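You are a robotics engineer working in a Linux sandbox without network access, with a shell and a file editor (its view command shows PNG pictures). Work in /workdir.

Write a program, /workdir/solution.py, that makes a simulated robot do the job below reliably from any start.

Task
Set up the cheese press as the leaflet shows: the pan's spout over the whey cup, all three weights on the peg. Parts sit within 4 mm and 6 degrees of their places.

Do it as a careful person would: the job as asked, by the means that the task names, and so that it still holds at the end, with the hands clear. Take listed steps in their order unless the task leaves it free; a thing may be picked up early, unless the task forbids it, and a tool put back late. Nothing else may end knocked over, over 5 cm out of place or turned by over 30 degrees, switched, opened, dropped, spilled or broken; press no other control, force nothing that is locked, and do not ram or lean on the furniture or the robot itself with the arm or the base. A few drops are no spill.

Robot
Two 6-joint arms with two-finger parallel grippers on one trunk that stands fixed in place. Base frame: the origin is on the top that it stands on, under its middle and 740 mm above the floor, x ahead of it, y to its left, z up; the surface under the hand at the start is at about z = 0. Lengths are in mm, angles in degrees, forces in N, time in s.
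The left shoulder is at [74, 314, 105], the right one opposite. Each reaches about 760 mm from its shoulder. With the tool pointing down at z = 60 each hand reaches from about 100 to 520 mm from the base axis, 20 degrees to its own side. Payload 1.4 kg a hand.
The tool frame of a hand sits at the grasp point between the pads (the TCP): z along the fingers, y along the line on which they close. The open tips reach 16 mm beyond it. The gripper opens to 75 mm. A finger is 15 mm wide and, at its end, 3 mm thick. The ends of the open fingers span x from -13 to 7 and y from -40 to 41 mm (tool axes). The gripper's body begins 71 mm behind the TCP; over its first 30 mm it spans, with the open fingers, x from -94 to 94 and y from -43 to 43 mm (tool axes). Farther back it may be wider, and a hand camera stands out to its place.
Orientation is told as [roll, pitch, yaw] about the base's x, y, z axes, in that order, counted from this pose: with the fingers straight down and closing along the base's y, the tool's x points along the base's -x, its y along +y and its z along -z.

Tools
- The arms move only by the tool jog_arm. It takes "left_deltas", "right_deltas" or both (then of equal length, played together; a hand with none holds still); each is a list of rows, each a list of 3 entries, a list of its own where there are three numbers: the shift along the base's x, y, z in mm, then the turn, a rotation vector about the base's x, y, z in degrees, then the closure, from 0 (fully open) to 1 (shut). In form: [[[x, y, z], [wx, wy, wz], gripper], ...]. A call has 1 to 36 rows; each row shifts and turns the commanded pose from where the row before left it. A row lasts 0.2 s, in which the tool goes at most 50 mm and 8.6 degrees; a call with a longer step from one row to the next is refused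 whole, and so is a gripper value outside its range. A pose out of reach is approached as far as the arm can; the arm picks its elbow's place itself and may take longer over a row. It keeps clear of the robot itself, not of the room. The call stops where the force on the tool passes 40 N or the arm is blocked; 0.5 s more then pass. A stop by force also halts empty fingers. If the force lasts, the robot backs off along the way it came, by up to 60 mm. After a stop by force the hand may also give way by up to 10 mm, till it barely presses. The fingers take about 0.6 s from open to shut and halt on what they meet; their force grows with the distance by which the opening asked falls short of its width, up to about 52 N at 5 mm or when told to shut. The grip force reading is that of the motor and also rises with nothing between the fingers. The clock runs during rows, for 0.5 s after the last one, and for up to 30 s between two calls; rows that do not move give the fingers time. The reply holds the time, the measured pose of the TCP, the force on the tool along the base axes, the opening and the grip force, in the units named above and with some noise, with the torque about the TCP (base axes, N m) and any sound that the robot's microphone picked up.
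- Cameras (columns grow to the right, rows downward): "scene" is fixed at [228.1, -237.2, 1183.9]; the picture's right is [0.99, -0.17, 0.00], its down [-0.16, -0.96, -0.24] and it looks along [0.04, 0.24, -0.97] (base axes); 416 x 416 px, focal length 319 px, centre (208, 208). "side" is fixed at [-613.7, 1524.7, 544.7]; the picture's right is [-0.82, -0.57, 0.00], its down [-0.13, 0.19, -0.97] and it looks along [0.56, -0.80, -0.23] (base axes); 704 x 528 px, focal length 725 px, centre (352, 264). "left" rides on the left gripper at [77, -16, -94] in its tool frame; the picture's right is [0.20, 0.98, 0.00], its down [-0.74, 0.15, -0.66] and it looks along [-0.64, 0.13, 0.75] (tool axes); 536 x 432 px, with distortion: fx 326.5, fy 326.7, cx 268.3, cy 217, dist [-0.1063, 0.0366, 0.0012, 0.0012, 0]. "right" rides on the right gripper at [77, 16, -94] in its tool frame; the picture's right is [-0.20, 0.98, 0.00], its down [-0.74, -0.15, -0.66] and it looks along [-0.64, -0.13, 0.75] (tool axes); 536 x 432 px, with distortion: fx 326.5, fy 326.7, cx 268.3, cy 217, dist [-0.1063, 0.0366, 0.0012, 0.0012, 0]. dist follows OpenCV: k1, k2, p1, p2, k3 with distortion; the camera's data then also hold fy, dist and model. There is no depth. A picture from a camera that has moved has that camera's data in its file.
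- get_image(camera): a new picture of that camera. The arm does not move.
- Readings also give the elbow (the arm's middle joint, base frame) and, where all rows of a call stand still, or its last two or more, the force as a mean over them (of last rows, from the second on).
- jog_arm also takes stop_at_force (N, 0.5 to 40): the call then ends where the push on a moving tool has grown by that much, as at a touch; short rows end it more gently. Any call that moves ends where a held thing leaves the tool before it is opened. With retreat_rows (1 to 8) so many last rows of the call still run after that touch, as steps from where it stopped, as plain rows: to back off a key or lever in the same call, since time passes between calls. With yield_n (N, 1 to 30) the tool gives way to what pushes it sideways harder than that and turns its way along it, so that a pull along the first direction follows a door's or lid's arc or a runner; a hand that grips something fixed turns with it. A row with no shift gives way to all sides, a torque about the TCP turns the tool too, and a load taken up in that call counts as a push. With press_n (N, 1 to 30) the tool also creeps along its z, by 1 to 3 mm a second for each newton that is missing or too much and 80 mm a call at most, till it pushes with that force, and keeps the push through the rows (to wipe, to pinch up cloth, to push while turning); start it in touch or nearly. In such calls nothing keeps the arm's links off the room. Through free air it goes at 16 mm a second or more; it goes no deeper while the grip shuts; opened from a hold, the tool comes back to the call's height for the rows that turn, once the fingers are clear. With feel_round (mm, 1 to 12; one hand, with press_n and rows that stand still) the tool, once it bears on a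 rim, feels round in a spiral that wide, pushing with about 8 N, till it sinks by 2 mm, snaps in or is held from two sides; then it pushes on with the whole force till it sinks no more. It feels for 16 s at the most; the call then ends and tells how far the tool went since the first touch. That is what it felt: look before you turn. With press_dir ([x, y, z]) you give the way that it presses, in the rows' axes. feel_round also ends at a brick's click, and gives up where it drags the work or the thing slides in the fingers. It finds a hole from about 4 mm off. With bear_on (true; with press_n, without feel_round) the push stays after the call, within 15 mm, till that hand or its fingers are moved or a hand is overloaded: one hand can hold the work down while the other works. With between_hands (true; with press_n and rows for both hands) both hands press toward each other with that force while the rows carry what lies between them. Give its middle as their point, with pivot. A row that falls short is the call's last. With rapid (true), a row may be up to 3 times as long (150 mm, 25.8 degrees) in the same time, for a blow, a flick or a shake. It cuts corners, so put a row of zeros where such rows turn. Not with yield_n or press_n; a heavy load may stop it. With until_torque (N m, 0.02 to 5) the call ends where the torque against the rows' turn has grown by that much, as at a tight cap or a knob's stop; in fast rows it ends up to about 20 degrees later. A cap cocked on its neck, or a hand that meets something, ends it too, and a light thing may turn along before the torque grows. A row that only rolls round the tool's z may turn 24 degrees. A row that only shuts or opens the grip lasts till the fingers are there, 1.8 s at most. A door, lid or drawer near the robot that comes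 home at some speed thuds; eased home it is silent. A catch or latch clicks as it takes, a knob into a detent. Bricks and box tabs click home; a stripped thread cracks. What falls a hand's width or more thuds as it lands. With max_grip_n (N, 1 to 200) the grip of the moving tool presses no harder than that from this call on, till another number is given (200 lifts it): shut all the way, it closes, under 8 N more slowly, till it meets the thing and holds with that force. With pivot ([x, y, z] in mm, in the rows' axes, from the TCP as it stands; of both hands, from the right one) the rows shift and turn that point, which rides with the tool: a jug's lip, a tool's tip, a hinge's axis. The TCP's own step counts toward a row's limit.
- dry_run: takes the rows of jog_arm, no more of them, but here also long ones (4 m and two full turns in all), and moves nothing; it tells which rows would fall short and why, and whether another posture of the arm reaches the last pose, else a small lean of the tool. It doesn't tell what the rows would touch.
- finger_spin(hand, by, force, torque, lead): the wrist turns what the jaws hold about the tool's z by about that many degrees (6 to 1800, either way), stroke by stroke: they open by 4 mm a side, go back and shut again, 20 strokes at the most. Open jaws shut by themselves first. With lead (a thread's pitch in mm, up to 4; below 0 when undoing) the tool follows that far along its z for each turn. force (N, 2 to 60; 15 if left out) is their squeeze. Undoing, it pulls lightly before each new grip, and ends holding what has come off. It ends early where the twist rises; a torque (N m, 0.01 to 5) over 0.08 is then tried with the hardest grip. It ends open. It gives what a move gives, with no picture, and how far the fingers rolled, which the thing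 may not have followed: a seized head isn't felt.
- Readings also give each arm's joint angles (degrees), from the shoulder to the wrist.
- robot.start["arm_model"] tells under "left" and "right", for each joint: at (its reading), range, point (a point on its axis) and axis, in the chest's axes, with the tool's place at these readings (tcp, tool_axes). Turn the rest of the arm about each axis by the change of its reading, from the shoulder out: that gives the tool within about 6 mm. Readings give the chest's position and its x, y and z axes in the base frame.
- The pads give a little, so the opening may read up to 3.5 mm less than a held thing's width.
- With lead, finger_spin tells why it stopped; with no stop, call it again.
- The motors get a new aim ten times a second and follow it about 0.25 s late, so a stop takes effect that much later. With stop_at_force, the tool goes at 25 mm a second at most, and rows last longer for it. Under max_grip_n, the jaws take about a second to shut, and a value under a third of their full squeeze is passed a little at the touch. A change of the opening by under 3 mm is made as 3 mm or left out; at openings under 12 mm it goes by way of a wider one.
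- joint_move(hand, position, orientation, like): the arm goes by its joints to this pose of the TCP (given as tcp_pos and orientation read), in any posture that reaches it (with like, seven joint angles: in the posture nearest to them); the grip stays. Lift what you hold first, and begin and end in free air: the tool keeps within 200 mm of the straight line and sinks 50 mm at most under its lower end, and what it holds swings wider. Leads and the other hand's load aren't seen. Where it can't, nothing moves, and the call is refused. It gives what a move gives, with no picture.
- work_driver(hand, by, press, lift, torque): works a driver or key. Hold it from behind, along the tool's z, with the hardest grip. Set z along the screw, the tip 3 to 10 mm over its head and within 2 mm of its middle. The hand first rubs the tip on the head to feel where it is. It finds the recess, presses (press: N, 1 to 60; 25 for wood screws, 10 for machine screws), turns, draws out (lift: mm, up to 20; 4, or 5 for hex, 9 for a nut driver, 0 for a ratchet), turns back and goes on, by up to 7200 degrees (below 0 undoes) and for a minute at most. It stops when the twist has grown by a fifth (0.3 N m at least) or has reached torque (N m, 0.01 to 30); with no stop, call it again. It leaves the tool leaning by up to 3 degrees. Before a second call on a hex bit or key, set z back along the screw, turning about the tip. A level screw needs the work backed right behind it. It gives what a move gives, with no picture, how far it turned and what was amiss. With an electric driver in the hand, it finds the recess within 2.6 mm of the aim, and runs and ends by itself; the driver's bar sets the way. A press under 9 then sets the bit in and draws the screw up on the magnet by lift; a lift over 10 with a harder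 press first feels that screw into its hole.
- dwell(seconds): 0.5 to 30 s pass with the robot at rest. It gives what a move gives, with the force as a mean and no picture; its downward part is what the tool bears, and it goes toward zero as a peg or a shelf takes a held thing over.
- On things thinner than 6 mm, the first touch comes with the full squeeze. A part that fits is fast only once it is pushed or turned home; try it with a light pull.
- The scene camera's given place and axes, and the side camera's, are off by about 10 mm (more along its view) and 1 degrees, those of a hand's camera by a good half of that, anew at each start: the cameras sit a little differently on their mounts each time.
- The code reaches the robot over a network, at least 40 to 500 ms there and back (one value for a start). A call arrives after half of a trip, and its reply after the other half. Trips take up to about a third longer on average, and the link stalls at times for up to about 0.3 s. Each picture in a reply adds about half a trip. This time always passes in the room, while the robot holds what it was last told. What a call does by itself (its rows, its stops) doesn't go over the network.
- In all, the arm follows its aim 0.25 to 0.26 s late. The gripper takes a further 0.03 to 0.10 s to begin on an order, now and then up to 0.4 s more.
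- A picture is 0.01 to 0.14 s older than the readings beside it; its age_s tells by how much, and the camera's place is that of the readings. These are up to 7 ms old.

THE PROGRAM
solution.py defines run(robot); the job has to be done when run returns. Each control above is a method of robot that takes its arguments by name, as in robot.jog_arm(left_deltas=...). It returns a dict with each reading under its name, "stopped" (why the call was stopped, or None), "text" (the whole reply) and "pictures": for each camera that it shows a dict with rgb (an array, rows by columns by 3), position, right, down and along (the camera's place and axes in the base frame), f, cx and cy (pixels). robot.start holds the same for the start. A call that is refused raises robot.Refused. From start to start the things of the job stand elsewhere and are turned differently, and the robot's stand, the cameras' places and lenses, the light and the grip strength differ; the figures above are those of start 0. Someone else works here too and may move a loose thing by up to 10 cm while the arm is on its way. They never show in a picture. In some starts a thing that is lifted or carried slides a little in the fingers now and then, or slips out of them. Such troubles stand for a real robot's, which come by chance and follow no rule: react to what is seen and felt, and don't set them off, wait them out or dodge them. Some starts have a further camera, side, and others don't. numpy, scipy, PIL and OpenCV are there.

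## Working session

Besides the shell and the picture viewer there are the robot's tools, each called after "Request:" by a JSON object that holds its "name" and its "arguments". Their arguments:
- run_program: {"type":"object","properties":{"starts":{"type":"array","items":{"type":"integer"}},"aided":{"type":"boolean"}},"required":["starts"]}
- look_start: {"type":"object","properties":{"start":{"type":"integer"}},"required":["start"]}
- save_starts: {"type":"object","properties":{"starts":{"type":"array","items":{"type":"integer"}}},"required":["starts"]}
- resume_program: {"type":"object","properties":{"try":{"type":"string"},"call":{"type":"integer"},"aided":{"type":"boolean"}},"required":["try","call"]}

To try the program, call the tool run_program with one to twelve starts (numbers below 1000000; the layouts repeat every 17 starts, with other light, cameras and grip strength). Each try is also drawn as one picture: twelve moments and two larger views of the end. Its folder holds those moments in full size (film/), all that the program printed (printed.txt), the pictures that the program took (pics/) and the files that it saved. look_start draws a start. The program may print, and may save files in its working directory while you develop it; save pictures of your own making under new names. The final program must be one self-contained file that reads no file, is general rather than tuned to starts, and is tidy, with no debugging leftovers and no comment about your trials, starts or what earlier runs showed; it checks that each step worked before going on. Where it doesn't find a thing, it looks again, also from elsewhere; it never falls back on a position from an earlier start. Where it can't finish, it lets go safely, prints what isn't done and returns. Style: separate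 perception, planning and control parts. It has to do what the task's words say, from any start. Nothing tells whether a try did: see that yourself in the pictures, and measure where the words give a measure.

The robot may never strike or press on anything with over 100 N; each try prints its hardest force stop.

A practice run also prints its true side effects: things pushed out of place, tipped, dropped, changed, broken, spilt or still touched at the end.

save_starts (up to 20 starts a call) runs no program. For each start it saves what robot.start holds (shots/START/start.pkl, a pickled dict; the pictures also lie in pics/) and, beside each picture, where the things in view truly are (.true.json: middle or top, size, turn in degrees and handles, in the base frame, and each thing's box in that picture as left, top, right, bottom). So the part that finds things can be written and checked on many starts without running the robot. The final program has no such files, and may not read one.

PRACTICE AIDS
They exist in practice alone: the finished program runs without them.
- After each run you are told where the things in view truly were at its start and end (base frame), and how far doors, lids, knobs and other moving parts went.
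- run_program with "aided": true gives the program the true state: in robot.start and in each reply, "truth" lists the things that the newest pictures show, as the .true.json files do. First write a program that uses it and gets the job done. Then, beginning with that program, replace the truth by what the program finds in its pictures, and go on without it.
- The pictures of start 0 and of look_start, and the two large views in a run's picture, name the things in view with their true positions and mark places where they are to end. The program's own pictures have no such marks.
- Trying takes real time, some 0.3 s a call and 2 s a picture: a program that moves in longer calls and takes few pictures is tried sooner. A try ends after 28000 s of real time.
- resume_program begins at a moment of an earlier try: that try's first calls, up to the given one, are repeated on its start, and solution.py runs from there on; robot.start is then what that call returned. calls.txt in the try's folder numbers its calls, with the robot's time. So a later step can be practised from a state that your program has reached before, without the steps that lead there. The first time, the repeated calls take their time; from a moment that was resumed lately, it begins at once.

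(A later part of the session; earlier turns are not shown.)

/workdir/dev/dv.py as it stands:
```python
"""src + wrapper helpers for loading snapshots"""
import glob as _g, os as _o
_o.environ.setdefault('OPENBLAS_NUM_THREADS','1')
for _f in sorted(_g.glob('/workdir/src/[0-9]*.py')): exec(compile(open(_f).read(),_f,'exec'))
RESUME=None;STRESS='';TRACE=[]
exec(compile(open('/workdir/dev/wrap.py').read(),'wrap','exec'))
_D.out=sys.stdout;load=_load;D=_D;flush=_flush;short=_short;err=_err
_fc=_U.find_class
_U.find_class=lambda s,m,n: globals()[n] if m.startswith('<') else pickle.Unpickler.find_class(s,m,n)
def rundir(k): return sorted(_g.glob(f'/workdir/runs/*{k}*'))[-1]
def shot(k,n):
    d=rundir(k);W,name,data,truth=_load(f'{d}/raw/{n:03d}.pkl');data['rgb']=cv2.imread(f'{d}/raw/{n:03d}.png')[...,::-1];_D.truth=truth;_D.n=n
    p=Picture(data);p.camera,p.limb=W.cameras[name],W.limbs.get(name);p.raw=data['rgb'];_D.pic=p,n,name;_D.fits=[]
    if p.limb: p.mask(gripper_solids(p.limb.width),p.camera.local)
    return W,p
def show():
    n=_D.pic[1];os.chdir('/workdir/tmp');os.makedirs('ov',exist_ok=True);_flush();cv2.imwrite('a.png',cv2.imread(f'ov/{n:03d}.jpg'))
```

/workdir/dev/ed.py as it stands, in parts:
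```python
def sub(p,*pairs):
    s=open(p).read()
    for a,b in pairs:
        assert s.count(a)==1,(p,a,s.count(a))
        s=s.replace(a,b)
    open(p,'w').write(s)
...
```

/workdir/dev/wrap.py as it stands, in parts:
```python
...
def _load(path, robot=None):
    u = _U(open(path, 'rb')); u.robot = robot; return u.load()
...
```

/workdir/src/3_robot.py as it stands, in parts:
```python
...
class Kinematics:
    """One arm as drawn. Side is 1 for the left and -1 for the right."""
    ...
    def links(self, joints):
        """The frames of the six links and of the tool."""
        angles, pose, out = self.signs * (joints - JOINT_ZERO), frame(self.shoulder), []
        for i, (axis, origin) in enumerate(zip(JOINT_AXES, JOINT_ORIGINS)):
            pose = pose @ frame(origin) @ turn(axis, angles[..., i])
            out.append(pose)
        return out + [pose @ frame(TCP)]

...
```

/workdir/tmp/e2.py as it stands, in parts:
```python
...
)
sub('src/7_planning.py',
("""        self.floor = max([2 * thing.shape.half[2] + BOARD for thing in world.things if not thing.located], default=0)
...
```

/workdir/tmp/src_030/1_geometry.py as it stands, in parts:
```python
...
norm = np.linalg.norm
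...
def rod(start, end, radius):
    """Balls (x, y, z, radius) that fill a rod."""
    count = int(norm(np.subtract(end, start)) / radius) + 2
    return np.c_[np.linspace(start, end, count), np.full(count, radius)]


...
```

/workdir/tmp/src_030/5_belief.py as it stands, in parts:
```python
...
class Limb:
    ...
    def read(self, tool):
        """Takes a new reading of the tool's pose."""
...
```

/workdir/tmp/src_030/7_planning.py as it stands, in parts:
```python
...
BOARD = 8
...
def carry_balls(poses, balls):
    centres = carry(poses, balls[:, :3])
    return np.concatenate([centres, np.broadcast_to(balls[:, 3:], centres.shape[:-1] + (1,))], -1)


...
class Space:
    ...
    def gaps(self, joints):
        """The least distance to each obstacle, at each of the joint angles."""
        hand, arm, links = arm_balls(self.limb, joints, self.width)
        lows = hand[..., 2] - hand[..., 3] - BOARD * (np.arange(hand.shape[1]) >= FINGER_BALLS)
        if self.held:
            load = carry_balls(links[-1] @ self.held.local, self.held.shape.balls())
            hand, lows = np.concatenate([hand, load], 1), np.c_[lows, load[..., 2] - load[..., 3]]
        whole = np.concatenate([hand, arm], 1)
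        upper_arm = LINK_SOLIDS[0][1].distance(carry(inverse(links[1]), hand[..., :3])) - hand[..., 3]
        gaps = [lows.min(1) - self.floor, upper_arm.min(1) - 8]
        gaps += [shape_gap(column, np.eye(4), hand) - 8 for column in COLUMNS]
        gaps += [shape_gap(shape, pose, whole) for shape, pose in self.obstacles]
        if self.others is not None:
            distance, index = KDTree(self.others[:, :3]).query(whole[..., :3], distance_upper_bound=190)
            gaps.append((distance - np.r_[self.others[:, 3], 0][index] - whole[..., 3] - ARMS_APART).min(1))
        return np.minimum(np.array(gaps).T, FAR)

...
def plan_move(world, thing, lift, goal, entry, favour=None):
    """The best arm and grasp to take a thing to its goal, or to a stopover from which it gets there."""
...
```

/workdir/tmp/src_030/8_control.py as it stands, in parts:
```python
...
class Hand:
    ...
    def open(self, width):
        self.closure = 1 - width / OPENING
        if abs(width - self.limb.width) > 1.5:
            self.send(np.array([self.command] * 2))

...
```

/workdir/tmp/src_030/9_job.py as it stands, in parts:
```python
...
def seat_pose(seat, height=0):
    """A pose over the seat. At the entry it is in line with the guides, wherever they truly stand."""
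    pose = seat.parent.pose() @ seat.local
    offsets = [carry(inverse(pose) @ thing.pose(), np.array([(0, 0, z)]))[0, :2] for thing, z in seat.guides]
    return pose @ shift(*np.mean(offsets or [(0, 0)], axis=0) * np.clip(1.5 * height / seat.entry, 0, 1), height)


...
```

```bash
cd /workdir && ls dev; cat dev/nudge.py; cat dev/resttest.py; ls runs/031_start1077/snap | head -40; sed -n 150,220p dev/wrap.py
```

```text
__pycache__
basefit.py
build.py
chain.py
collect.py
colours.py
colstat.py
drift.py
dry.py
dv.py
ed.py
ex.py
findtest.py
fing.py
fing2.py
fit0.py
fric.py
furn.py
hist.py
jumps.py
kfit.py
kfit2.py
kin.py
lib.py
lint.py
mont.py
nudge.py
ov.py
pics.py
platebias.py
qual.py
relerr.py
rep.sh
replay.py
resttest.py
routecmp.py
score.py
selfc.py
shapefit.py
shapes.py
spout.py
stackbias.py
stacktrace.py
surveytest.py
surveytest2.py
trace.py
weibias.py
wide.py
wrap.py
"""nudge.py batches... : can each freshly seated part be gripped again?"""
exec(open('/workdir/dev/dv.py').read())
_log=lambda *a:None
from multiprocessing import Pool
from collections import defaultdict
KINDS=os.environ.get('K','cup pan mou fol blo pos pla wei')
def one(f):
    J=_load(f)
    if not J.done: return
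    thing,seat=list(J.done.items())[-1]
    if short(thing) not in KINDS: return
    r=np.random.default_rng(int(f.split('/')[-1][:-4]));v=r.normal(size=2);v*=3/norm(v)
    thing.local=thing.local@shift(*v,r.normal()*.7);t=time.time()
    try:
        m=plan_move(J.world,thing,0,seat_pose(seat),seat.entry);res=('direct' if norm(m.goal-seat_pose(seat))<25 else 'relay',round(m.value,1))
    except Trouble: res=('none',0)
    return short(thing),f.split('/')[-3][-4:],res
fs=[f for k in sys.argv[1:] for f in sorted(_g.glob(f'/workdir/runs/{k}_start*/snap/*.pkl'))]
out=defaultdict(list)
for r in Pool(4).map(one,fs,1):
    if r: out[r[0]].append(r[1:])
for k,v in out.items():
    print(k,len(v),{w:sum(x[1][0]==w for x in v) for w in('direct','relay','none')},'values',np.percentile([x[1][1] for x in v if x[1][0]=='direct'] or [0],(0,50,100)),[x[0] for x in v if x[1][0]!='direct'][:14])
exec(open('/workdir/dev/dv.py').read())
from collections import Counter
r=np.random.default_rng(0);fs=[f for k in('021','022','024','027') for f in _g.glob(f'/workdir/runs/{k}_start*/raw/*.pkl')]
C=Counter()
for f in r.choice(fs,400,replace=False):
    W=_load(f)[0]
    for gone in (None,PLATE,POST):
        c=[t for t in W.things if t.kind is gone and not t.held]
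        for t in W.things: t.in_doubt=False
        if c: c[0].in_doubt=True
        for L in W.limbs.values():
            h=W.held_by(L);keep=L.errors.copy();L.errors[0]=r.normal(0,3.5,6)
            for sw in((20,50,85,125),(PARKED,85,50)):
                try: plan_rest(W,L,sw);ok=True
                except OutOfReach: ok=False
                C[gone and gone.name,h and short(h),ok]+=1
            L.errors=keep
for k in sorted({k[:2] for k in C},key=str): print(k,C[k+(True,)],'fail',C[k+(False,)])
114.pkl
184.pkl
234.pkl
29.pkl
298.pkl
353.pkl
401.pkl
447.pkl
503.pkl
561.pkl
615.pkl
64.pkl
671.pkl
        if _n == 'see_facing' and a[0].facing_known: return
        _log(f"{_n} {' '.join(_short(x) if isinstance(x, Thing) else s.hands[x].name for x in a if isinstance(x, (Thing, Limb)))} #{_D.n} t{_D.t:.0f}")
        if _n == 'fit': _snap(f'snap/{_D.n}.pkl', s)
        try: r = o(s, *a, **k)
        except Trouble as e:
            if not hasattr(e, 'told'): e.told = 1; _log(f'TROUBLE in {_n}: {e!r} @{[f.name for f in traceback.extract_tb(e.__traceback__) if f.name[0] not in "_<"]}')
            raise
        if isinstance(r, (bool, np.bool_)) and not r: _log(f'  {_n} -> {r}')
        if _n in ('lower', 'fit'): _log(f'  {_n} misfit', np.array(misfit(*a[-3 if _n == 'lower' else 0:][:2])))
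        if isinstance(r, Move): _log(f'  move {s.hands[r.limb].name} goal {r.goal[:3, 3]} value {r.value:.2f} lean {180 - tilt(r.grasp):.0f} grasp {r.grasp[:3, 3]} held {(inverse(a[0].local))[:3, 3]}')
        return r
class _P(pickle.Pickler):
    def persistent_id(s, x):
        if isinstance(x, _Robot): return 'robot'
        if isinstance(x, Kind): return ('kind', x.name)
        if isinstance(x, Shape):
            for k in _KINDS:
                if x is k.shape: return ('shape', k.name)
        if isinstance(x, type) and globals().get(x.__name__) is x: return ('class', x.__name__)
        if isinstance(x, Trouble): return ('class', 'Trouble')
class _U(pickle.Unpickler):
    def persistent_load(s, p):
        if p == 'robot': return s.robot
        if p[0] == 'class': return globals()[p[1]]
        k = next(k for k in _KINDS if k.name == p[1]); return k if p[0] == 'kind' else k.shape
def _snap(path, x):
    with open(path, 'wb') as f: _P(f).dump(x)
def _load(path, robot=None):
    u = _U(open(path, 'rb')); u.robot = robot; return u.load()
_run = run
def run(robot):
    _D.out = open('out.txt', 'w'); t0 = time.time()
    for d in ('ov', 'raw', 'snap'): os.makedirs(d, exist_ok=True)
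    _D.rng = np.random.default_rng(int(np.asarray(robot.start['pictures'][next(iter(robot.start['pictures']))]['rgb']).sum()) if robot.start.get('pictures') else 0)
    r = _Robot(robot); _D.last = robot.start; _D.truth = robot.start.pop('truth', None)
    try:
        if RESUME:
            _D.n = int(RESUME.split('/')[-1][:-4]); job = _load(RESUME, r); Job.survey = lambda s: None
            Job.__init__ = lambda s, robot: s.__dict__.update(job.__dict__) or [setattr(h, 'robot', robot) for h in s.hands.values()] and None
        _run(r)
    except Exception as e:
        _log(traceback.format_exc() if not isinstance(e, Trouble) else 'GAVE UP'); print('EXC', repr(e)[:100])
    try:
        _flush(); tr = robot.get_image(camera='scene').get('truth')
        b = _true(next(t for t in tr if t['name'] == 'cheese press base')); w = []
        for t in tr:
            k = _NAMES.get(t['name'])
            if k in (None, BASE): continue
            T = inverse(b) @ _true(t); xy = T[:2, 3] - (CUP_SEAT * (k is CUP), 0)
            w.append(f"{k.name.split()[-1][:3]}{min(norm(xy - h) for h in (HOLES if k is POST else [0])):.1f}z{T[2, 3]:.0f}" + (f"y{(bearing(T[:3, 0]) + k.period / 2) % k.period - k.period / 2:.0f}" if k.period else '') + (f"t{t['tilt']:.0f}" if t['tilt'] > .5 else ''))
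        _log('final', *w)
    except Exception: pass
    pickle.dump(_D.sends, open('sends.pkl', 'wb'))
    _flush(); _log(f'end #{_D.n} t{_D.t:.0f} real{time.time() - t0:.0f} cpu{time.process_time():.0f}')
```

```bash
cd /workdir && cat src/9_job.py
```

```text
# ======================================================================================
# The job
# ======================================================================================

# A seat lies on a parent. The entry is the height over it at which the part first may touch, and
# guides are (thing, height) whose axes the part has to meet there. The play is the misfit allowed.
Seat = namedtuple('Seat', 'parent local entry guides play', defaults=((), 3.2))
TRIES = 9
SURE = .8
LANDED = 3.5
LEEWAY = 1.2


class Missing(Trouble):
    """A thing isn't where it was thought to be."""

    def __init__(self, thing):
        super().__init__(f'the {thing.kind.name} was not in sight')
        self.thing = thing


class NotFound(Trouble):
    """A thing is nowhere to be seen."""


def seat_pose(seat, height=0):
    """A pose over the seat. At the entry it is in line with the guides, wherever they truly stand."""
    pose = seat.parent.pose() @ seat.local
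    offsets = [carry(inverse(pose) @ thing.pose(), np.array([(0, 0, z)]))[0, :2] for thing, z in seat.guides]
    return pose @ shift(*np.mean(offsets or [(0, 0)], axis=0) * np.clip(1.5 * height / seat.entry, 0, 1), height)


def points_round(thing):
    return carry(thing.pose(), thing.shape.balls()[:, :3] * (1.2, 1.2, 1))


def points_at_stake(thing, seat):
    """Points round a thing's foot as it hovers over its seat, and round what it has to meet."""
    radius = thing.shape.half[1] * 1.1
    points = [carry(seat_pose(seat), ring(radius, seat.entry + z, 10)) for z in (1, HOVER + 8)]
    points += [carry(guide.pose(), ring(12, z - 40, 4)) for guide, z in seat.guides if guide.kind is POST]
    points += [carry(seat_pose(seat), ring(12, 30, 12, 90))] * (thing.kind is PAN)
    return np.concatenate(points)


def steepness(thing):
    """How steeply (a sine) a camera should look down on a thing."""
    return .8 if thing.kind is PAN else .45


def misfit(thing, seat):
    """How far a thing is from its seat: sideways, upward, and in degrees."""
    offset, period = inverse(seat_pose(seat)) @ thing.pose(), thing.kind.period
    yaw = (bearing(offset[:3, 0]) + period / 2) % period - period / 2 if period else 0
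    return norm(offset[:2, 3]), offset[2, 3], np.hypot(tilt(offset), yaw)


def turned_as_it_is(thing, seat):
    """The turn on its seat that is nearest to how the thing lies."""
    yaw, period = bearing((inverse(seat_pose(seat)) @ thing.pose())[:3, 0]), thing.kind.period
    return turn('z', period * np.round(yaw / period) if period else yaw)


def is_seated(thing, seat, leeway=0):
    across, above, angle = misfit(thing, seat)
    return max(across, abs(above) - 1.2, angle - .8) < seat.play + leeway


def persist(step, *arguments):
    """Takes a step, and twice more if an arm was held up."""
    for _ in range(2):
        with suppress(Stopped, OutOfReach):
            return step(*arguments)
    return step(*arguments)


class Job:
    def __init__(self, robot):
        self.robot, self.world = robot, World(robot.start)
        self.hands = {limb: Hand(robot, name, limb) for name, limb in self.world.limbs.items()}
        add = self.world.add
        self.base, self.plate, self.mould, self.pan, self.follower, self.cup, self.rack, self.block = (
            add(kind) for kind in (BASE, PLATE, MOULD, PAN, FOLLOWER, CUP, RACK, BLOCK))
        self.weights, self.posts = [add(WEIGHT) for _ in range(3)], []
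        self.todo, self.done = [], {}

    def leaflet(self):
        """The steps in their order. The holes that lie farthest from the rack are filled first."""
        base, rack_place = self.base, self.rack.pose()[:3, 3]
        shoulder = min((limb.kinematics.shoulder for limb in self.hands), key=lambda place: norm(place - rack_place))
        holes = sorted(shift(*HOLES.T, 20), key=lambda hole: -norm((base.pose() @ hole)[:3, 3] - shoulder))
        posts = sorted(self.posts, key=lambda post: norm(post.pose()[:3, 3] - shoulder))
        weights = sorted(self.weights, key=lambda weight: -weight.pose()[0, 3])
        return [(self.cup, Seat(base, shift(CUP_SEAT, 0, 6), 5)),
                (self.pan, Seat(base, shift(z=50), 4, play=2.7)),
                (self.mould, Seat(base, shift(z=56), 14, [(self.pan, 10)], 2.4)),
                (self.follower, Seat(base, shift(z=111), 25, [(self.mould, 70)], 2.4)),
                (self.block, Seat(base, shift(z=123), 25, [(self.follower, 35)], 2.4)),
                *[(post, Seat(base, hole, 30)) for post, hole in zip(posts, holes)],
                (self.plate, Seat(base, shift(z=168), 37, [(post, 180) for post in posts])),
                *[(weight, Seat(base, shift(z=z), 273 - z, [(self.plate, 100)]))
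                  for weight, z in zip(weights, (182, 208, 234))]]

    def on_table(self, pose):
        """A seat for a stopover."""
        return Seat(self.world.table, pose, BOARD, play=10)

    def sockets(self):
        """The seats in the rack."""
        return [Seat(self.rack, shift(x), 24) for x in SOCKETS]

    def seat_under(self, thing):
        """The seat or the socket over which the thing is, if any."""
        seats = [seat for part, seat in self.todo if part is thing] + self.sockets() * (thing.kind is POST)
        return next((seat for seat in seats if misfit(thing, seat)[0] < 12), None)

    # ---------------------------------------------------------------- moving about

    def route(self, limb, joints, wanted=28):
        """Takes an arm to joint angles round all that is known to be in the way."""
        space = Space(self.world, limb, other_at=self.world.other(limb).joints())
        if norm(joints - limb.joints()) > 1:
            path = plan_route(space, limb.joints(), joints, self.world.random, wanted)
            self.hands[limb].follow(path[1:], LADEN if space.held else FAST)

    def travel(self, limb, tool):
        """Takes a hand to a pose by a clear route; the other arm makes way if it must."""
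        joints, other = limb.kinematics.solve(tool), self.world.other(limb)
        if np.isnan(joints).any():
            raise OutOfReach('the pose is too far')
        if Space(self.world, limb, other_at=other.joints()).gaps(joints[None])[0, -1] < 15:
            self.rest(other)
        try:
            self.route(limb, joints)
        except OutOfReach:
            self.rest(other)
            self.route(limb, joints)

    def rest(self, limb, swings=(20, 50, 85, 125)):
        """Takes an arm out of the way, to the first of the swings at which it is clear of everything."""
        self.route(limb, plan_rest(self.world, limb, swings))

    def unfold(self):
        """Lifts both hands straight off the table and swings them back, out of the scene camera's view."""
        for limb, hand in self.hands.items():
            tool = limb.pose()
            swing = bearing(tool[:3, 3] - limb.kinematics.shoulder)
            lean = turn('z', swing) @ turn('y', -16) @ turn('z', -swing)
            rise = hand.line(tool, frame((*tool[:2, 3], max(tool[2, 3], 185)), (lean @ tool)[:3, :3]))
            rests = np.array([beside_shoulder(limb, angle) for angle in (swing * limb.kinematics.side, PARKED)])
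            hand.follow(np.r_[rise[1:], limb.kinematics.solve(rests)], FAST)

    # ---------------------------------------------------------------- looking

    def picture(self, name):
        return self.world.develop(name, self.robot.get_image(camera=name)['pictures'][name])

    def look(self, limb, wanted=()):
        """Takes a picture with a hand and measures what it shows. Returns the things that were seen."""
        return self.world.observe(self.picture(self.hands[limb].name), wanted)

    def watch(self, limb, points, other_at=None, least=25, **options):
        """Brings a hand's camera to where it sees the points. Returns whether it got there."""
        other_at = self.world.other(limb).joints() if other_at is None else other_at
        for joints in plan_views(self.world, limb, points, other_at, least, **options)[:3]:
            try:
                self.route(limb, joints, least + 3)
            except OutOfReach:
                continue
            self.hands[limb].open(OPENING)
            return True
        return False

    def free_limbs(self, place):
        """The arms that hold nothing, the nearer to a place first."""
        limbs = [limb for limb in self.hands if not self.world.held_by(limb)]
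        return sorted(limbs, key=lambda limb: norm(limb.kinematics.shoulder[:2] - place))

    def survey(self):
        """Finds all parts, and learns from the base where the arms truly are."""
        self.unfold()
        overview = self.picture('scene')
        for thing in self.world.things:
            self.world.find(overview, thing, TABLE_AREA + (-SCENE_ERROR, SCENE_ERROR))
        self.world.note_bare_table(overview)
        for limb in self.hands:
            self.world.calibrate(self.picture(self.hands[limb].name))
        for limb in self.hands:
            persist(self.learn_arm, limb)
        persist(self.find_missing)
        self.rack.shape = rack(SOCKETS, False)
        for x in SOCKETS:
            post = self.world.add(POST)
            post.put(self.rack, self.rack.pose() @ shift(x), variance(.5, .5, .3, 1.5, 1.5, .1))
            post.located = True
            self.posts.append(post)
        self.todo = self.leaflet()

    def learn_arm(self, limb):
        """Looks at the base from several sides, and searches for it anew after every second miss."""
        visited, seen = [], 0
        while seen < 3 and len(visited) < 8:
            if not self.base.located:
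                self.search(self.base)
            self.watch(limb, carry(self.base.pose(), ring(100, 50, 16)), least=45, unlike=visited, distance=280)
            visited.append(limb.joints())
            picture = self.picture(self.hands[limb].name)
            self.world.calibrate(picture)
            if self.base in self.world.observe(picture, [self.base]):
                seen += 1
            elif len(visited) - seen in (2, 4):
                self.base.located = False
        with suppress(OutOfReach):
            self.rest(limb)

    def find_missing(self):
        for thing in self.world.things:
            if not thing.located:
                self.search(thing)

    def look_again(self, thing):
        """Whether a thing that did not show is in its place after all, as seen from other sides."""
        thing.in_doubt = True
        try:
            for limb in self.free_limbs(thing.pose()[:2, 3]):
                self.watch(limb, points_round(thing), least=35, unlike=[limb.joints()], distance=280, steep=.6)
                if thing in self.look(limb, [thing]):
                    return True
            return False
        finally:
            thing.in_doubt = False

    def search(self, thing):
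        """Searches near a thing's last place, then everywhere; at last for a poorer likeness, too."""
        last, grid = thing.last_place, mesh((230, 410), range(-520, 600, 180))
        rounds = [(TABLE_AREA, grid)]
        if last is not None:
            rounds = [(around(last, 130), [last, last]), (TABLE_AREA, grid[norm(grid - last, axis=1).argsort()])]
        if not any(self.sweep(thing, area, centres, strictness) for strictness in (1, .7) for area, centres in rounds):
            raise NotFound(f'the {thing.kind.name} was not found')

    def sweep(self, thing, area, centres, strictness):
        """Looks over an area from above the table, then round the centres with the hands."""
        world, visited = self.world, []
        for limb in self.hands:
            with suppress(OutOfReach):
                self.rest(limb, (PARKED, 85, 50))
        overview, bearers = self.picture('scene'), [self.rack] + [other.parent for other in world.things]
        world.review(overview, [other for other in world.located() if not other.parent and other not in bearers])
        if world.find(overview, thing, area, strictness):
            return True
        for centre in centres:
            limb = self.free_limbs(centre)[0]
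            if self.watch(limb, ring(100, 20, 12, *centre), least=35, unlike=visited[-1:], distance=320, steep=.7):
                visited.append(limb.joints())
                picture = self.picture(self.hands[limb].name)
                world.observe(picture, ())
                if world.find(picture, thing, around(centre, 170), strictness):
                    return True
        return False

    # ---------------------------------------------------------------- picking up

    def pick(self, thing, seat):
        """Grips a thing and lifts it, unless it only needs a nudge. Returns the move that the grasp is for."""
        world, grip, move = self.world, thing.kind.grip, None
        self.see_facing(thing)
        across, above, _ = misfit(thing, seat)
        lift = 0 if is_seated(thing, seat, 4) else max(38, (across < 20) * (seat.entry + HOVER - above))
        for _ in range(4):
            last, move = move, plan_move(world, thing, lift, seat_pose(seat), seat.entry, move and move.limb)
            limb, hand = move.limb, self.hands[move.limb]
            ready = thing.pose() @ move.grasp @ shift(z=-APPROACH)
            off = to_twist(inverse(ready) @ limb.pose())
            if last and norm(off[:3]) < 14 and norm(off[3:]) < 12:
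                break
            hand.open(grip.opening)
            self.travel(limb, ready)
            self.expect(limb, thing)
        try:
            self.grip(hand, thing, move.grasp)
        except Trouble:
            thing.spoilt.append(thing.pose() @ move.grasp)
            world.disturb(thing)
            hand.open(grip.opening)
            hand.glide(limb.pose() @ shift(z=-(inverse(ready) @ limb.pose())[2, 3]))
            raise
        world.take(limb, thing, move.grasp)
        hand.settle(shift(z=lift) @ limb.pose(), across=6, along=6, tries=2)
        self.expect(limb, thing)
        if thing.gripped_at_end():
            raise Trouble(f'the {thing.kind.name} slid through the fingers')
        return move

    def grip(self, hand, thing, grasp):
        """Comes in with a last look on the way, shuts the fingers, and checks how wide they stand."""
        grip = thing.kind.grip
        hand.settle(thing.pose() @ grasp @ shift(z=-32), across=2.5, along=3, tries=2)
        self.expect(hand.limb, thing)
        hand.settle(thing.pose() @ grasp, across=1.6, along=1.6, tries=4)
        hand.shut(grip.force)
        if not hand.holds(grip.width):
            raise Trouble(f'the fingers shut to {hand.limb.width:.0f} mm on the {thing.kind.name}')

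    def expect(self, limb, thing):
        """Looks at a thing. Neither it nor any other that should show may be gone."""
        if thing not in self.look(limb, [thing]):
            raise Missing(thing)
        if self.world.suspects:
            raise Missing(self.world.suspects[0])

    def view(self, limb, thing, unlike=()):
        """Takes a good look at a thing; at the pan from above, for its spout."""
        self.watch(limb, points_round(thing), least=28, unlike=unlike, steep=steepness(thing))
        self.expect(limb, thing)

    def see_facing(self, thing):
        """Looks at a thing from above until it shows which way it faces."""
        visited = []
        while not thing.facing_known:
            if len(visited) == 4:
                raise Trouble(f'the {thing.kind.name} does not show which way it faces')
            limb = self.free_limbs(thing.pose()[:2, 3])[0]
            self.watch(limb, carry(thing.pose(), ring(95, 18, 16)), least=35, unlike=visited, distance=260)
            visited.append(limb.joints())
            self.expect(limb, thing)

    # ---------------------------------------------------------------- putting down

    def place(self, thing, seat):
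        """Carries the held thing over its seat, lines it up by sight, and lowers it. Leaves it gripped."""
        limb, hand, goal = thing.parent, self.hands[thing.parent], seat_pose(seat)
        turned = plan_placing(self.world, limb, thing, inverse(thing.local), goal, seat.entry)
        clear = standoff(goal, seat.entry)

        def tool_at(height):
            return seat_pose(seat, height) @ turned @ inverse(thing.local)

        if is_seated(thing, seat, 4):
            turned = turned_as_it_is(thing, seat)
            self.post_watcher(thing, seat, tool_at)
            if self.lower(hand, thing, seat, tool_at):
                return
        self.draw_out(hand, thing)
        self.travel(limb, tool_at(clear))
        for _ in range(3):
            self.world.let_slide(thing, 1.5)
            self.line_up(hand, thing, seat, tool_at)
            try:
                hand.settle(tool_at(seat.entry + 3.5), thing.local[:3, 3], 1.1, 2.5, 6)
                if self.lower(hand, thing, seat, tool_at):
                    return
            except (Missing, OutOfReach):
                hand.press(tool_at(clear))
                raise
            hand.press(tool_at(seat.entry + HOVER))
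        raise Trouble(f'the {thing.kind.name} would not go in')

    def draw_out(self, hand, thing):
        """Lifts the held thing straight out of the seat or socket that it may be in."""
        seat = self.seat_under(thing)
        depth = seat.entry - misfit(thing, seat)[1] if seat else -np.inf
        if depth > -6:
            hand.settle(shift(z=depth + HOVER + 3) @ hand.limb.pose(), across=6, along=6, tries=2)

    def post_watcher(self, thing, seat, tool_at, doubt=None):
        """Brings the free hand to where it sees the held thing meet its seat, and is in nobody's way."""
        limb, watcher = thing.parent, self.world.other(thing.parent)
        sweep = limb.kinematics.solve(np.array([limb.pose(), tool_at(0), tool_at(0) @ shift(z=-RETREAT)]))
        sweep = sweep[~np.isnan(sweep).any(1)]
        if not self.watch(watcher, points_at_stake(thing, seat), sweep, doubt=doubt, steep=steepness(thing)):
            self.rest(watcher)

    def line_up(self, hand, thing, seat, tool_at):
        """Hovers the thing over its seat. The other hand watches, from further sides while doubt is left."""
        limb, hover, mate = hand.limb, seat.entry + HOVER, seat.guides[0][0] if seat.guides else seat.parent
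        for view in range(1 if mate is self.world.table else 3):
            doubt = self.world.doubt_between(thing, mate)
            if view and spread(doubt) < SURE and thing.facing_known:
                break
            self.post_watcher(thing, seat, tool_at, doubt)
            for round_ in range(4):
                self.check(thing, seat)
                off = to_twist(inverse(limb.pose()) @ tool_at(hover))
                if norm(off[3:]) > 15:
                    raise Trouble(f'the {thing.kind.name} has turned in the hand')
                if view + round_ and norm(hand.miss(tool_at(hover), thing.local[:3, 3])[:2]) < 2.5:
                    break
                hand.settle(tool_at(hover), thing.local[:3, 3], 2, 3, 2)

    def check(self, thing, seat):
        """Both hands look at the held thing and at what it goes on."""
        supports = [support for support, _ in seat.guides] + [self.base] * (seat.parent is self.base)
        seen = set()
        for limb in (thing.parent, self.world.other(thing.parent)):
            seen.update(self.look(limb, [thing] + supports))
        if thing not in seen:
            raise Missing(thing)
        if supports and not seen.intersection(supports):
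            raise Missing(self.base)

    def lower(self, hand, thing, seat, tool_at):
        """Lowers the thing and brings it to the middle of its seat. Returns whether it is seen to sit."""
        guides = [guide for guide, _ in seat.guides]
        stack = [thing] + [guide for guide in guides if guide.kind in (MOULD, FOLLOWER, PLATE)]
        for round_ in range(5):
            stuck = self.descend(hand, thing, seat, tool_at)
            self.world.touch(thing, guides)
            self.check(thing, seat)
            _, above, angle = misfit(thing, seat)
            if len(stack) > 1 and above < LANDED:
                self.world.nest(*stack)
            middle = seat_pose(seat)[:2, 3] - np.mean([part.pose()[:2, 3] for part in stack], axis=0)
            centred = norm(middle) < 1 + .3 * round_ + (seat.play - 2.4) / 2 if guides else True
            askew = thing.kind is PAN and angle > 2 + .4 * round_
            if stuck or round_ == 4 or above < LANDED and centred and not askew:
                break
            if above < LANDED:
                tool = tool_at(1.5) if askew else shift(*middle, np.clip(1.5 - above, 0, 1.5)) @ hand.limb.pose()
                hand.settle(tool, thing.local[:3, 3], .6, 1.5, 4)
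        return is_seated(thing, seat, LEEWAY)

    def descend(self, hand, thing, seat, tool_at):
        """Goes down in steps, pushing a little where the thing sticks. Returns whether it stayed stuck."""
        above, push = misfit(thing, seat)[1], 0
        while above > (LANDED if push else 2.6) and push < 12:
            step = 6 if push or above > seat.entry - 10 or above < 12 else min(20, above - 6)
            hand.press(tool_at(max(above - step, .5)), push, 1.5 * (push > 3))
            before, above = above, misfit(thing, seat)[1]
            push = push + 3 if before - above < 1.5 else 0
        if push:
            hand.press(hand.limb.pose())
        return push >= 12 and above > LANDED

    def release(self, thing, parent):
        """Lets go without a jerk, draws back along the fingers, and looks at the thing."""
        limb = thing.parent
        hand = self.hands[limb]
        hand.unload()
        self.world.leave(thing, parent)
        hand.open(release_width(thing.kind))
        hand.glide(limb.pose() @ shift(z=-RETREAT))
        wanted = [thing] + [parent] * (parent is self.base)
        seen = self.look(limb, wanted) + self.look(self.world.other(limb), wanted)
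        if thing not in seen or thing.kind is PAN:
            self.view(limb, thing)
        self.see_facing(thing)

    def set_aside(self, thing):
        """Puts the held thing down where it can stand, to be gripped anew."""
        if thing.kind is POST:
            others = [post for post in self.posts if post is not thing]
            seat = max(self.sockets(), key=lambda socket: min(misfit(post, socket)[0] for post in others))
        else:
            seat = self.on_table(plan_stopover(self.world, thing))
        self.place(thing, seat)
        self.release(thing, self.rack if thing.kind is POST else None)

    # ---------------------------------------------------------------- the steps

    def fit(self, thing, seat):
        """Brings one part to its seat from wherever it is, and sees that it sits there."""
        setbacks, trouble, leeway = 0, None, 0
        for _ in range(TRIES):
            try:
                last, trouble, move = trouble, None, None
                if last:
                    self.recover(last)
                self.find_missing()
                if last and not (thing.held or isinstance(last, Missing)):
                    if self.sits(self.free_limbs(thing.pose()[:2, 3])[0], thing, seat, LEEWAY):
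                        return
                if not thing.held:
                    move, setbacks = self.pick(thing, seat), 0
                if setbacks >= 2:
                    self.set_aside(thing)
                elif move and norm(move.goal - seat_pose(seat)) > 25:
                    self.place(thing, self.on_table(move.goal))
                    self.release(thing, None)
                else:
                    limb = thing.parent
                    self.place(thing, seat)
                    self.release(thing, seat.parent)
                    if is_seated(thing, seat, leeway) or self.sits(limb, thing, seat, leeway):
                        return
                    leeway = min(leeway + LEEWAY / 2, LEEWAY)
            except NotFound:
                raise
            except Trouble as error:
                trouble, setbacks = error, setbacks + 1
        raise Trouble(f'the {thing.kind.name} is not in its place' + (f': {trouble}' if trouble else ''))

    def sits(self, limb, thing, seat, leeway):
        """Whether a thing is in its seat, as seen from a new side."""
        self.view(limb, thing, [limb.joints()])
        self.see_facing(thing)
        return is_seated(thing, seat, leeway)

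    def recover(self, trouble):
        """Brings the belief up to date after something has gone amiss."""
        missing = trouble.thing if isinstance(trouble, Missing) else None
        if missing and not missing.held and not self.look_again(missing):
            self.world.lose(missing)
        for limb, hand in self.hands.items():
            thing = self.world.held_by(limb)
            if not thing:
                continue
            hand.wait()
            if hand.holds(thing.kind.grip.width):
                self.world.let_slide(thing, 8 if thing is missing else 2)
                self.look(limb, [thing])
            if not hand.holds(thing.kind.grip.width) or thing.gripped_at_end() and self.seat_under(thing):
                self.follow_fall(hand, thing)

    def follow_fall(self, hand, thing):
        """A thing that has slipped is looked for in the seat under it, or else counts as lost."""
        seat = self.seat_under(thing)
        if seat:
            self.world.drop(thing, seat_pose(seat))
            self.release(thing, seat.parent)
        else:
            self.world.lose(thing)
            hand.open(thing.kind.grip.opening)

    def assemble(self):
        while self.todo:
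            thing, seat = self.todo[0]
            self.fit(thing, seat)
            self.done[thing] = self.todo.pop(0)[1]

    def inspect(self):
        """Looks the press over from both sides, and puts what is not in its place back on the list."""
        points = carry(self.base.pose(), np.r_[ring(75, 60, 10), ring(50, 220, 6)])
        for limb in self.hands:
            if self.watch(limb, points, least=40, distance=330):
                self.look(limb, list(self.done))
            for thing, _ in self.misplaced():
                with suppress(Missing):
                    self.view(limb, thing, [limb.joints()])
            self.rest(limb)
        self.todo = self.misplaced()

    def misplaced(self):
        return [(thing, seat) for thing, seat in self.done.items() if not is_seated(thing, seat, 3)]

    def withdraw(self):
        """Puts down whatever a hand still holds, and takes both hands away."""
        for limb, hand in self.hands.items():
            thing = self.world.held_by(limb)
            with suppress(Trouble):
                if thing:
                    self.set_aside(thing)
            with suppress(Trouble):
                if thing and thing.held:
                    hand.sink()
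                    self.release(thing, None)
            with suppress(Trouble):
                self.rest(limb)


def run(robot):
    job = Job(robot)
    try:
        job.survey()
        job.assemble()
        persist(job.inspect)
    except (Trouble, ValueError) as trouble:
        print(f'Stopped: {trouble}.')
    job.withdraw()
    if job.todo or not job.done:
        print('Not in place:', ', '.join(thing.kind.name for thing, _ in job.todo) or 'all parts')
    else:
        print('The cheese press is set up.')
```

```bash
cd /workdir && ls runs | sed 's/_start.*//' | sort | uniq -c | tail -14; for k in 024 027 031; do ls -d runs/${k}_* | sed 's/.*start//' | awk '{printf "%s(%d) ", $1, $1%17}'; echo; done
cat > tmp/cmp.py <<'EOF'
exec(open('/workdir/dev/dv.py').read())
_log=lambda *a:None
from multiprocessing import Pool
from collections import defaultdict
NEW=LINK_BALLS;OLD=NEW[:2]+((3,rod((0,0,10),(0,0,74),42)),)
def one(f):
    global LINK_BALLS
    res=[]
    for B in (NEW,OLD):
        LINK_BALLS=B
        J=_load(f);thing,seat=J.todo[0]
        if not thing.located: return
        try:
            m=plan_move(J.world,thing,38,seat_pose(seat),seat.entry);r=('direct' if norm(m.goal-seat_pose(seat))<25 else 'relay',round(m.value,2))
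        except Trouble: r=('none',0)
        res.append(r)
    return short(thing),f.split('/')[-3][-4:],res
fs=[f for k in sys.argv[1:] for f in sorted(_g.glob(f'/workdir/runs/{k}_start*/snap/*.pkl'))]
print(len(fs),flush=True)
out=defaultdict(list)
for r in Pool(2).imap(one,fs,1):
    if r:
        out[r[0]].append(r[1:])
        if r[2][0][0]!=r[2][1][0] or abs(r[2][0][1]-r[2][1][1])>.3: print(r,flush=True)
for k,v in out.items():
    print(k,len(v),[{w:sum(x[1][i][0]==w for x in v) for w in('direct','relay','none')} for i in (0,1)],'diff',np.percentile([x[1][0][1]-x[1][1][1] for x in v],(0,10,50)).round(2).tolist())
EOF
time timeout 570 python3 tmp/cmp.py 031
```

```text
     12 017
     12 018
     12 019
      1 020
     12 021
      8 022
      6 023
      6 024
     12 025
      1 026
      8 027
     12 028
     10 029
      9 031
242(4) 243(5) 244(6) 245(7) 246(8) 247(9) 
1002(16) 1013(10) 1014(11) 1015(12) 1016(13) 1017(14) 1019(16) 1021(1) 
1059(5) 1060(6) 1076(5) 1077(6) 1078(7) 1079(8) 1080(9) 1081(10) 1083(12) 
117
pan 9 [{'direct': 8, 'relay': 1, 'none': 0}, {'direct': 8, 'relay': 1, 'none': 0}] diff [0.0, 0.0, 0.0]
mou 9 [{'direct': 9, 'relay': 0, 'none': 0}, {'direct': 9, 'relay': 0, 'none': 0}] diff [0.0, 0.0, 0.0]
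fol 9 [{'direct': 9, 'relay': 0, 'none': 0}, {'direct': 9, 'relay': 0, 'none': 0}] diff [0.0, 0.0, 0.0]
cup 9 [{'direct': 6, 'relay': 3, 'none': 0}, {'direct': 6, 'relay': 3, 'none': 0}] diff [0.0, 0.0, 0.0]
blo 9 [{'direct': 8, 'relay': 1, 'none': 0}, {'direct': 8, 'relay': 1, 'none': 0}] diff [0.0, 0.0, 0.0]
pos 36 [{'direct': 36, 'relay': 0, 'none': 0}, {'direct': 36, 'relay': 0, 'none': 0}] diff [0.0, 0.0, 0.0]
pla 9 [{'direct': 9, 'relay': 0, 'none': 0}, {'direct': 9, 'relay': 0, 'none': 0}] diff [0.0, 0.0, 0.0]
wei 27 [{'direct': 24, 'relay': 3, 'none': 0}, {'direct': 24, 'relay': 3, 'none': 0}] diff [0.0, 0.0, 0.0]
real	2m9.107s
user	3m58.403s
sys	0m4.628s
```

```bash
cd /workdir && grep -n "Grip(" -B1 -A2 src/2_parts.py | cut -c1-200; cat > tmp/t4.py <<'EOF'
exec(open('/workdir/dev/dv.py').read())
M=rod((-45,0,69),(-70,0,69),40)
for k in('024','027','031','025'):
  for d in sorted(_g.glob(f'/workdir/runs/{k}_start*')):
    if not os.path.exists(d+'/sends.pkl'): continue
    S=pickle.load(open(d+'/sends.pkl','rb'));lo=[]
    for e in S:
        K=Kinematics(1 if e['h']=='left' else -1);B=carry_balls(K.links(e['cs'])[3],M);lo.append(((B[...,2]-B[...,3]).min().round(),e['n'],e['who'][-7]))
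    print(d[-14:],[(float(a),b,c) for a,b,c in sorted(lo)[:2]])
EOF
python3 tmp/t4.py
```

```text
80-    rims=[Rim(27.9, 40), Rim(24.8, 40), Rim(24.4, 0)], walls=[Wall(24.4, 0, 40, flare=3.5)]),
81:    0, {'blue': ring(18, 40, 10)}, 7, .03, Grip(55, 75, 14, (32,), (0, 10, 20, 30, 40)))
82-PAN = Kind('drip pan', Shape(
83-    [Tube(58.5, 0, 20, 55.3), Tube(58, 0, 6), Box((57, 111), (-11.2, 11.2), (4, 15))],
--
85-    360, {'steel': np.r_[ring(42, 15, 10), ring(15, 15, 4)]}, 7, .1,
86:    Grip(3, 24, 60, (24,), (0, 10, 20, 30, 40), (-56.9, 56.9), tuple(range(30, 360, 60))))
87-SPOUT = Shape(PAN.shape.solids, lines=spout_lines())
88-MOULD = Kind('cheese mould', Shape(
--
91-    0, {'pale': np.r_[ring(36, 80, 10), ring(25, 25, 6)], 'curd': ring(20, 58, 8)}, 7, .3,
92:    Grip(3, 26, 60, (71,), (0, 10, 20, 30, 40), (-42.4, 42.4)))
93-FOLLOWER = Kind('follower', Shape(
94-    [Tube(39, 1, 11), Tube(11, 11, 34), Tube(8, 34, 37)],
--
96-    walls=[Wall(39, 1, 11), Wall(11, 12, 34)]),
97:    0, {'wood': np.r_[ring(31, 11, 10), ring(10, 20, 3)]}, 7, .04, Grip(22, 44, 40, (30,), (0, 10, 20, 30, 40, 50)))
98-BLOCK = Kind('pusher block', Shape(
99-    [Tube(26, 0, 45)], rims=[Rim(26, .6), Rim(25.7, 44.9)], walls=[Wall(26, .6, 44)]),
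100:    0, {'wood': np.r_[ring(18, 45, 8), ring(15, 12, 5)]}, 7, .06, Grip(52, 68, 40, (29,), (0, 10, 20, 30, 40, 50)))
101-POST = Kind('guide post', Shape(
102-    [Tube(8, 3, 182), Tube(5, 0, 185)],
103-    rims=[Rim(8, 182), Rim(5, 185), Rim(8, 3), Rim(5, 0)], walls=[Wall(8, 3, 182)]),
104:    0, {'wood': np.linspace((0, 0, 40), (0, 0, 178), 14)}, 8, .025, Grip(16, 44, 60, (125, 140, 155), (20, 30, 40, 50)))
105-PLATE = Kind('pressing plate', Shape(
106-    [Box((-95, 95), (-80, 80), (0, 13.6)), Tube(7.8, 13, 102), Tube(5, 102, 105)],
--
108-    walls=[Wall(7.8, 14, 102)], lines=box_lines((-95, 95), (-80, 80), (0, 13.6))),
109:    180, {'wood': np.r_[ring(72, 14, 12), ring(35, 14, 4)]}, 8, .28, Grip(16, 50, 60, (70, 85), (30, 40, 45, 50, 55)))
110-WEIGHT = Kind('weight', Shape(
111-    [Tube(27, 1, 25, 11), Tube(26, 25, 26, 10.7), Tube(12, 0, 24, 8.8)],
--
113-    0, {'iron': np.r_[ring(19, 26, 10), ring(15, 8, 4)]}, 7, .41,
114:    Grip(54, 75, 60, (21,), (0, 10, 20, 30, 35, 40, 45, 50)))
115-
116-SOCKETS = np.arange(4) * 55.
s/024_start242 [(160.0, 182, 'watch'), (162.0, 790, 'settle')]
s/024_start243 [(158.0, 781, 'unload'), (158.0, 783, '_')]
s/024_start244 [(164.0, 843, 'settle'), (164.0, 845, 'pick')]
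s/024_start245 [(154.0, 414, 'watch'), (162.0, 410, 'watch')]
s/024_start246 [(68.0, 45, 'watch'), (76.0, 70, 'travel')]
s/024_start247 [(140.0, 148, 'watch'), (140.0, 173, '_')]
/027_start1002 [(112.0, 335, 'watch'), (112.0, 337, '_')]
/027_start1013 [(155.0, 686, 'settle'), (157.0, 688, 'settle')]
/027_start1014 [(73.0, 43, 'watch'), (73.0, 82, '_')]
/027_start1015 [(132.0, 509, 'watch'), (146.0, 379, 'watch')]
/027_start1016 [(155.0, 324, 'watch'), (155.0, 326, '_')]
/027_start1017 [(51.0, 43, 'watch'), (69.0, 98, 'watch')]
/027_start1019 [(99.0, 201, 'watch'), (108.0, 255, 'watch')]
/027_start1021 [(165.0, 80, 'settle'), (165.0, 82, 'pick')]
/031_start1059 [(157.0, 776, 'unload'), (157.0, 778, '_')]
/031_start1060 [(125.0, 442, 'watch'), (135.0, 486, 'watch')]
/031_start1076 [(153.0, 396, 'watch'), (161.0, 784, 'unload')]
/031_start1077 [(83.0, 43, 'watch'), (83.0, 68, '_')]
/031_start1078 [(154.0, 299, 'watch'), (161.0, 290, 'watch')]
/031_start1079 [(97.0, 44, 'watch'), (102.0, 71, 'travel')]
/031_start1080 [(152.0, 78, 'settle'), (152.0, 80, 'pick')]
/031_start1081 [(143.0, 489, 'watch'), (154.0, 755, 'settle')]
/031_start1083 [(124.0, 467, 'watch'), (134.0, 517, 'watch')]
```

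```bash
cd /workdir && grep -n "\.gaps(" src/*.py && python3 - <<'EOF'
import sys; sys.path.insert(0,'dev')
from ed import sub
sub('src/7_planning.py',
("        gaps = [lows.min(1) - self.floor, upper_arm.min(1) - 8]\n",
 "        gaps = [lows.min(1) - self.floor, (arm[..., 2] - arm[..., 3]).min(1) - BOARD, upper_arm.min(1) - 8]\n"))
EOF
time timeout 500 python3 dev/resttest.py
```

```text
src/7_planning.py:100:            gaps = np.min([self.gaps(station) for station in joints], axis=0)
src/7_planning.py:337:    end_places, end_gaps = tool(ends)[:, :3, 3], space.gaps(ends)
src/7_planning.py:345:        return (space.gaps(joints) > np.minimum(ramps.min(1), gap)).all(1) & level
src/9_job.py:131:        if Space(self.world, limb, other_at=other.joints()).gaps(joints[None])[0, -1] < 15:
('guide post', 'blo') 32 fail 0
('guide post', 'cup') 12 fail 12
('guide post', 'fol') 58 fail 0
('guide post', 'mou') 42 fail 12
('guide post', 'pan') 24 fail 4
('guide post', 'pla') 44 fail 0
('guide post', 'pos') 82 fail 98
('guide post', 'wei') 80 fail 6
('guide post', None) 1094 fail 0
('pressing plate', 'blo') 32 fail 0
('pressing plate', 'cup') 20 fail 4
('pressing plate', 'fol') 58 fail 0
('pressing plate', 'mou') 54 fail 0
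('pressing plate', 'pan') 28 fail 0
('pressing plate', 'pla') 44 fail 0
('pressing plate', 'pos') 170 fail 10
('pressing plate', 'wei') 84 fail 2
('pressing plate', None) 1094 fail 0
(None, 'blo') 32 fail 0
(None, 'cup') 22 fail 2
(None, 'fol') 58 fail 0
(None, 'mou') 54 fail 0
(None, 'pan') 28 fail 0
(None, 'pla') 44 fail 0
(None, 'pos') 180 fail 0
(None, 'wei') 84 fail 2
(None, None) 1094 fail 0
real	0m41.092s
user	0m31.872s
sys	0m0.219s
```

```bash
cd /workdir && cat src/8_control.py
```

```text
# ======================================================================================
# Control: the soft joints are led past their friction and their sag
# ======================================================================================

FRICTION = np.array([.25, .6, .52, .65, .5, .42])
STIFFNESS = np.array([1.4, 1.4, 1.4, .25, .25, .25])
CLOSE_ENOUGH = np.array([.04, .04, .04, .1, .1, .15])
Pace = namedtuple('Pace', 'shift turn')
LIMIT, FAST, LADEN, SLOW, CREEP = Pace(47, 8.1), Pace(40, 7), Pace(26, 5), Pace(12, 3), Pace(4, 1.5)


class Stopped(Trouble):
    """The robot ended a move early."""


class Hand:
    """Drives one arm and its gripper. Paths and poses are true ones, not readings."""

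    def __init__(self, robot, name, limb):
        self.robot, self.name, self.limb, self.kinematics = robot, name, limb, limb.kinematics
        self.command, self.closure, self.push = limb.readings.copy(), 0., ()
        self.bias, self.empty_bias, self.friction = np.zeros(6), np.zeros(6), FRICTION.copy()

    def send(self, commands, **options):
        """Plays commanded joint angles, one to a row; a step that is too long for a row is split."""
        path = np.r_[[self.command], commands]
        commands = np.concatenate([np.linspace(a, b, int(rows) + 2)[1:]
                                   for a, b, rows in zip(path, path[1:], self.strides(path, LIMIT))])
        for first in range(0, len(commands), 36):
            chunk = np.r_[[self.command], commands[first:first + 36]]
            reply = self.jog(self.kinematics.tool(chunk), options)
            self.command = chunk[-1]
            self.limb.read(read_tool(reply, self.name))
            self.limb.width = reply[self.name + '_grip_width']
            if reply['stopped'] or 'out of reach' in reply['text']:
                self.command, self.bias = self.limb.readings - self.sag(self.limb.readings), np.zeros(6)
                raise Stopped(f"the {self.name} arm stopped: {reply['stopped'] or 'out of reach'}")

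    def jog(self, poses, options):
        """One call of the robot through commanded tool poses, after a dry run."""
        steps = np.diff(poses[:, :3, 3], axis=0)
        turns = Rotation.from_matrix((poses[1:] @ inverse(poses[:-1]))[:, :3, :3]).as_rotvec(degrees=True)
        deltas = {self.name + '_deltas': [[list(step), list(spun), self.closure] for step, spun in zip(steps, turns)]}
        try:
            if steps.any() and 'fall short' in self.robot.dry_run(**deltas)['text']:
                raise OutOfReach(f'the {self.name} arm can not get there')
            return self.robot.jog_arm(**deltas, **options)
        except self.robot.Refused as refusal:
            raise OutOfReach(f'the {self.name} arm refused: {refusal}') from refusal

    def strides(self, path, pace):
        """How many rows each step of a path takes."""
        steps = np.diff(self.kinematics.tool(path), axis=0)
        turns = norm(steps[:, :3, :3], axis=(1, 2)) / (np.sqrt(2) * DEG)
        return np.maximum(norm(steps[:, :3, 3], axis=1) / pace.shift, turns / pace.turn)

    def sag(self, joints):
        """How far the joints give under the load."""
        return self.kinematics.torques(joints, self.limb.load + self.push) / STIFFNESS

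    def timed(self, path, pace):
        """A path cut into rows that start and end gently."""
        fine = np.concatenate([np.linspace(a, b, int(norm(b - a) / 2) + 2)[1:] for a, b in zip(path, path[1:])])
        fine = np.r_[path[:1], fine]
        length = np.r_[0, np.cumsum(self.strides(fine, pace) + 1e-9)]
        for count in range(1, 1000):
            speeds = np.minimum(1, np.minimum(np.arange(1, count + 1) / 2.5, np.arange(count, 0, -1) ** 1.5 / 5))
            if speeds.sum() >= length[-1]:
                break
        marks = np.cumsum(speeds) * length[-1] / speeds.sum()
        return np.array([np.interp(marks, length, column) for column in fine.T]).T

    def follow(self, path, pace, free=True):
        """Leads the joints along a path. In free air, what they miss at its end teaches their friction."""
        limb, before = self.limb, self.limb.readings
        start = limb.joints()
        anchor, way, commands = start - limb.error(before), np.zeros(6), []
        for joints in self.timed(np.r_[[start], path], pace):
            target = joints - limb.error(joints - limb.errors[0])
            moving = np.abs(target - anchor) > CLOSE_ENOUGH
            way, anchor = np.where(moving, np.sign(target - anchor), way), np.where(moving, target, anchor)
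            commands.append(target - self.sag(target) + self.bias + way * self.friction)
        self.send(np.array(commands + commands[-1:]))
        if free:
            missed = np.clip(target - limb.readings, -1.5, 1.5)
            stuck = (way != 0) & ((limb.readings - before) * way < CLOSE_ENOUGH / 2)
            missed = np.where(stuck, way * np.maximum(missed * way, .1), missed)
            self.bias += .4 * missed
            friction = .9 * self.friction + .1 * FRICTION + .25 * way * missed
            self.friction = np.clip(friction, .2 * FRICTION, 2 * FRICTION)

    def line(self, start, end):
        """Joint angles along the straight way between two tool poses."""
        twist = to_twist(inverse(start) @ end)
        shares = np.linspace(0, 1, int(norm(twist) / 10) + 2)[:, None]
        path = self.kinematics.solve(start @ from_twist(shares * twist))
        readings = path[1:] - self.limb.errors[0]
        if not ((readings > JOINT_LOW - .01) & (readings < JOINT_HIGH + .01)).all():
            raise OutOfReach(f'the {self.name} arm can not get there')
        return path

    def glide(self, tool, pace=SLOW, free=True):
        self.follow(self.line(self.limb.pose(), tool)[1:], pace, free)

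    def miss(self, tool, point):
        """How far a point of the tool frame is from where the tool pose would have it."""
        return (carry(tool, point[None]) - carry(self.limb.pose(), point[None]))[0]

    def settle(self, tool, point=np.zeros(3), across=1., along=1.5, tries=7):
        """Corrects until the point is where the tool pose wants it. Returns whether it got there."""
        bias, before = self.bias.copy(), np.inf
        for attempt in range(tries + 1):
            miss, turned = self.miss(tool, point), norm(to_twist(inverse(tool) @ self.limb.pose())[3:])
            if norm(miss[:2]) < across and abs(miss[2]) < along and turned < 1:
                return True
            if norm(miss) > max(18, .7 * before):
                self.bias = bias
                self.glide(self.limb.pose(), free=False)
                raise Stopped(f'the {self.name} arm is held up')
            if attempt < tries:
                self.glide(tool)
            before = norm(miss)
        return False

    def press(self, tool, push=0, wiggle=0):
        """Goes to a pose in touch with the work, pushing the load down (N) and circling (mm) if asked."""
        load = self.limb.load
        circle = [shift(*point) @ tool for point in ring(wiggle, 0, 6)] if wiggle else []
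        path = np.r_[self.line(self.limb.pose(), tool)[1:], self.kinematics.solve(np.array(circle + [tool]))]
        self.push = tuple((link, place, -push / 9.81) for link, place, _ in load)
        try:
            self.follow(path, SLOW if tool[2, 3] > self.limb.pose()[2, 3] + 20 else CREEP, False)
        finally:
            self.push = ()

    def sink(self):
        """Goes straight down until the load bears on something."""
        height = np.inf
        while height - self.limb.pose()[2, 3] > 2:
            height = self.limb.pose()[2, 3]
            self.press(shift(z=-10) @ self.limb.pose())

    def open(self, width):
        self.closure = 1 - width / OPENING
        if abs(width - self.limb.width) > 1.5:
            self.send(np.array([self.command] * 2))

    def wait(self):
        self.send(np.array([self.command] * 4))

    def holds(self, width):
        """Whether the shut fingers stand as far apart as a thing of this width keeps them."""
        return max(width - 5, 1.2) < self.limb.width < width + 4

    def unload(self):
        """Stops bearing the load, so that the hand stays put when it opens."""
        tool = self.limb.pose()
        self.limb.load, self.bias = (), (self.bias + self.empty_bias) / 2
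        self.glide(tool, free=False)

    def shut(self, force):
        self.closure, self.empty_bias = 1., self.bias.copy()
        self.send(np.array([self.command] * 3), max_grip_n=force)
```

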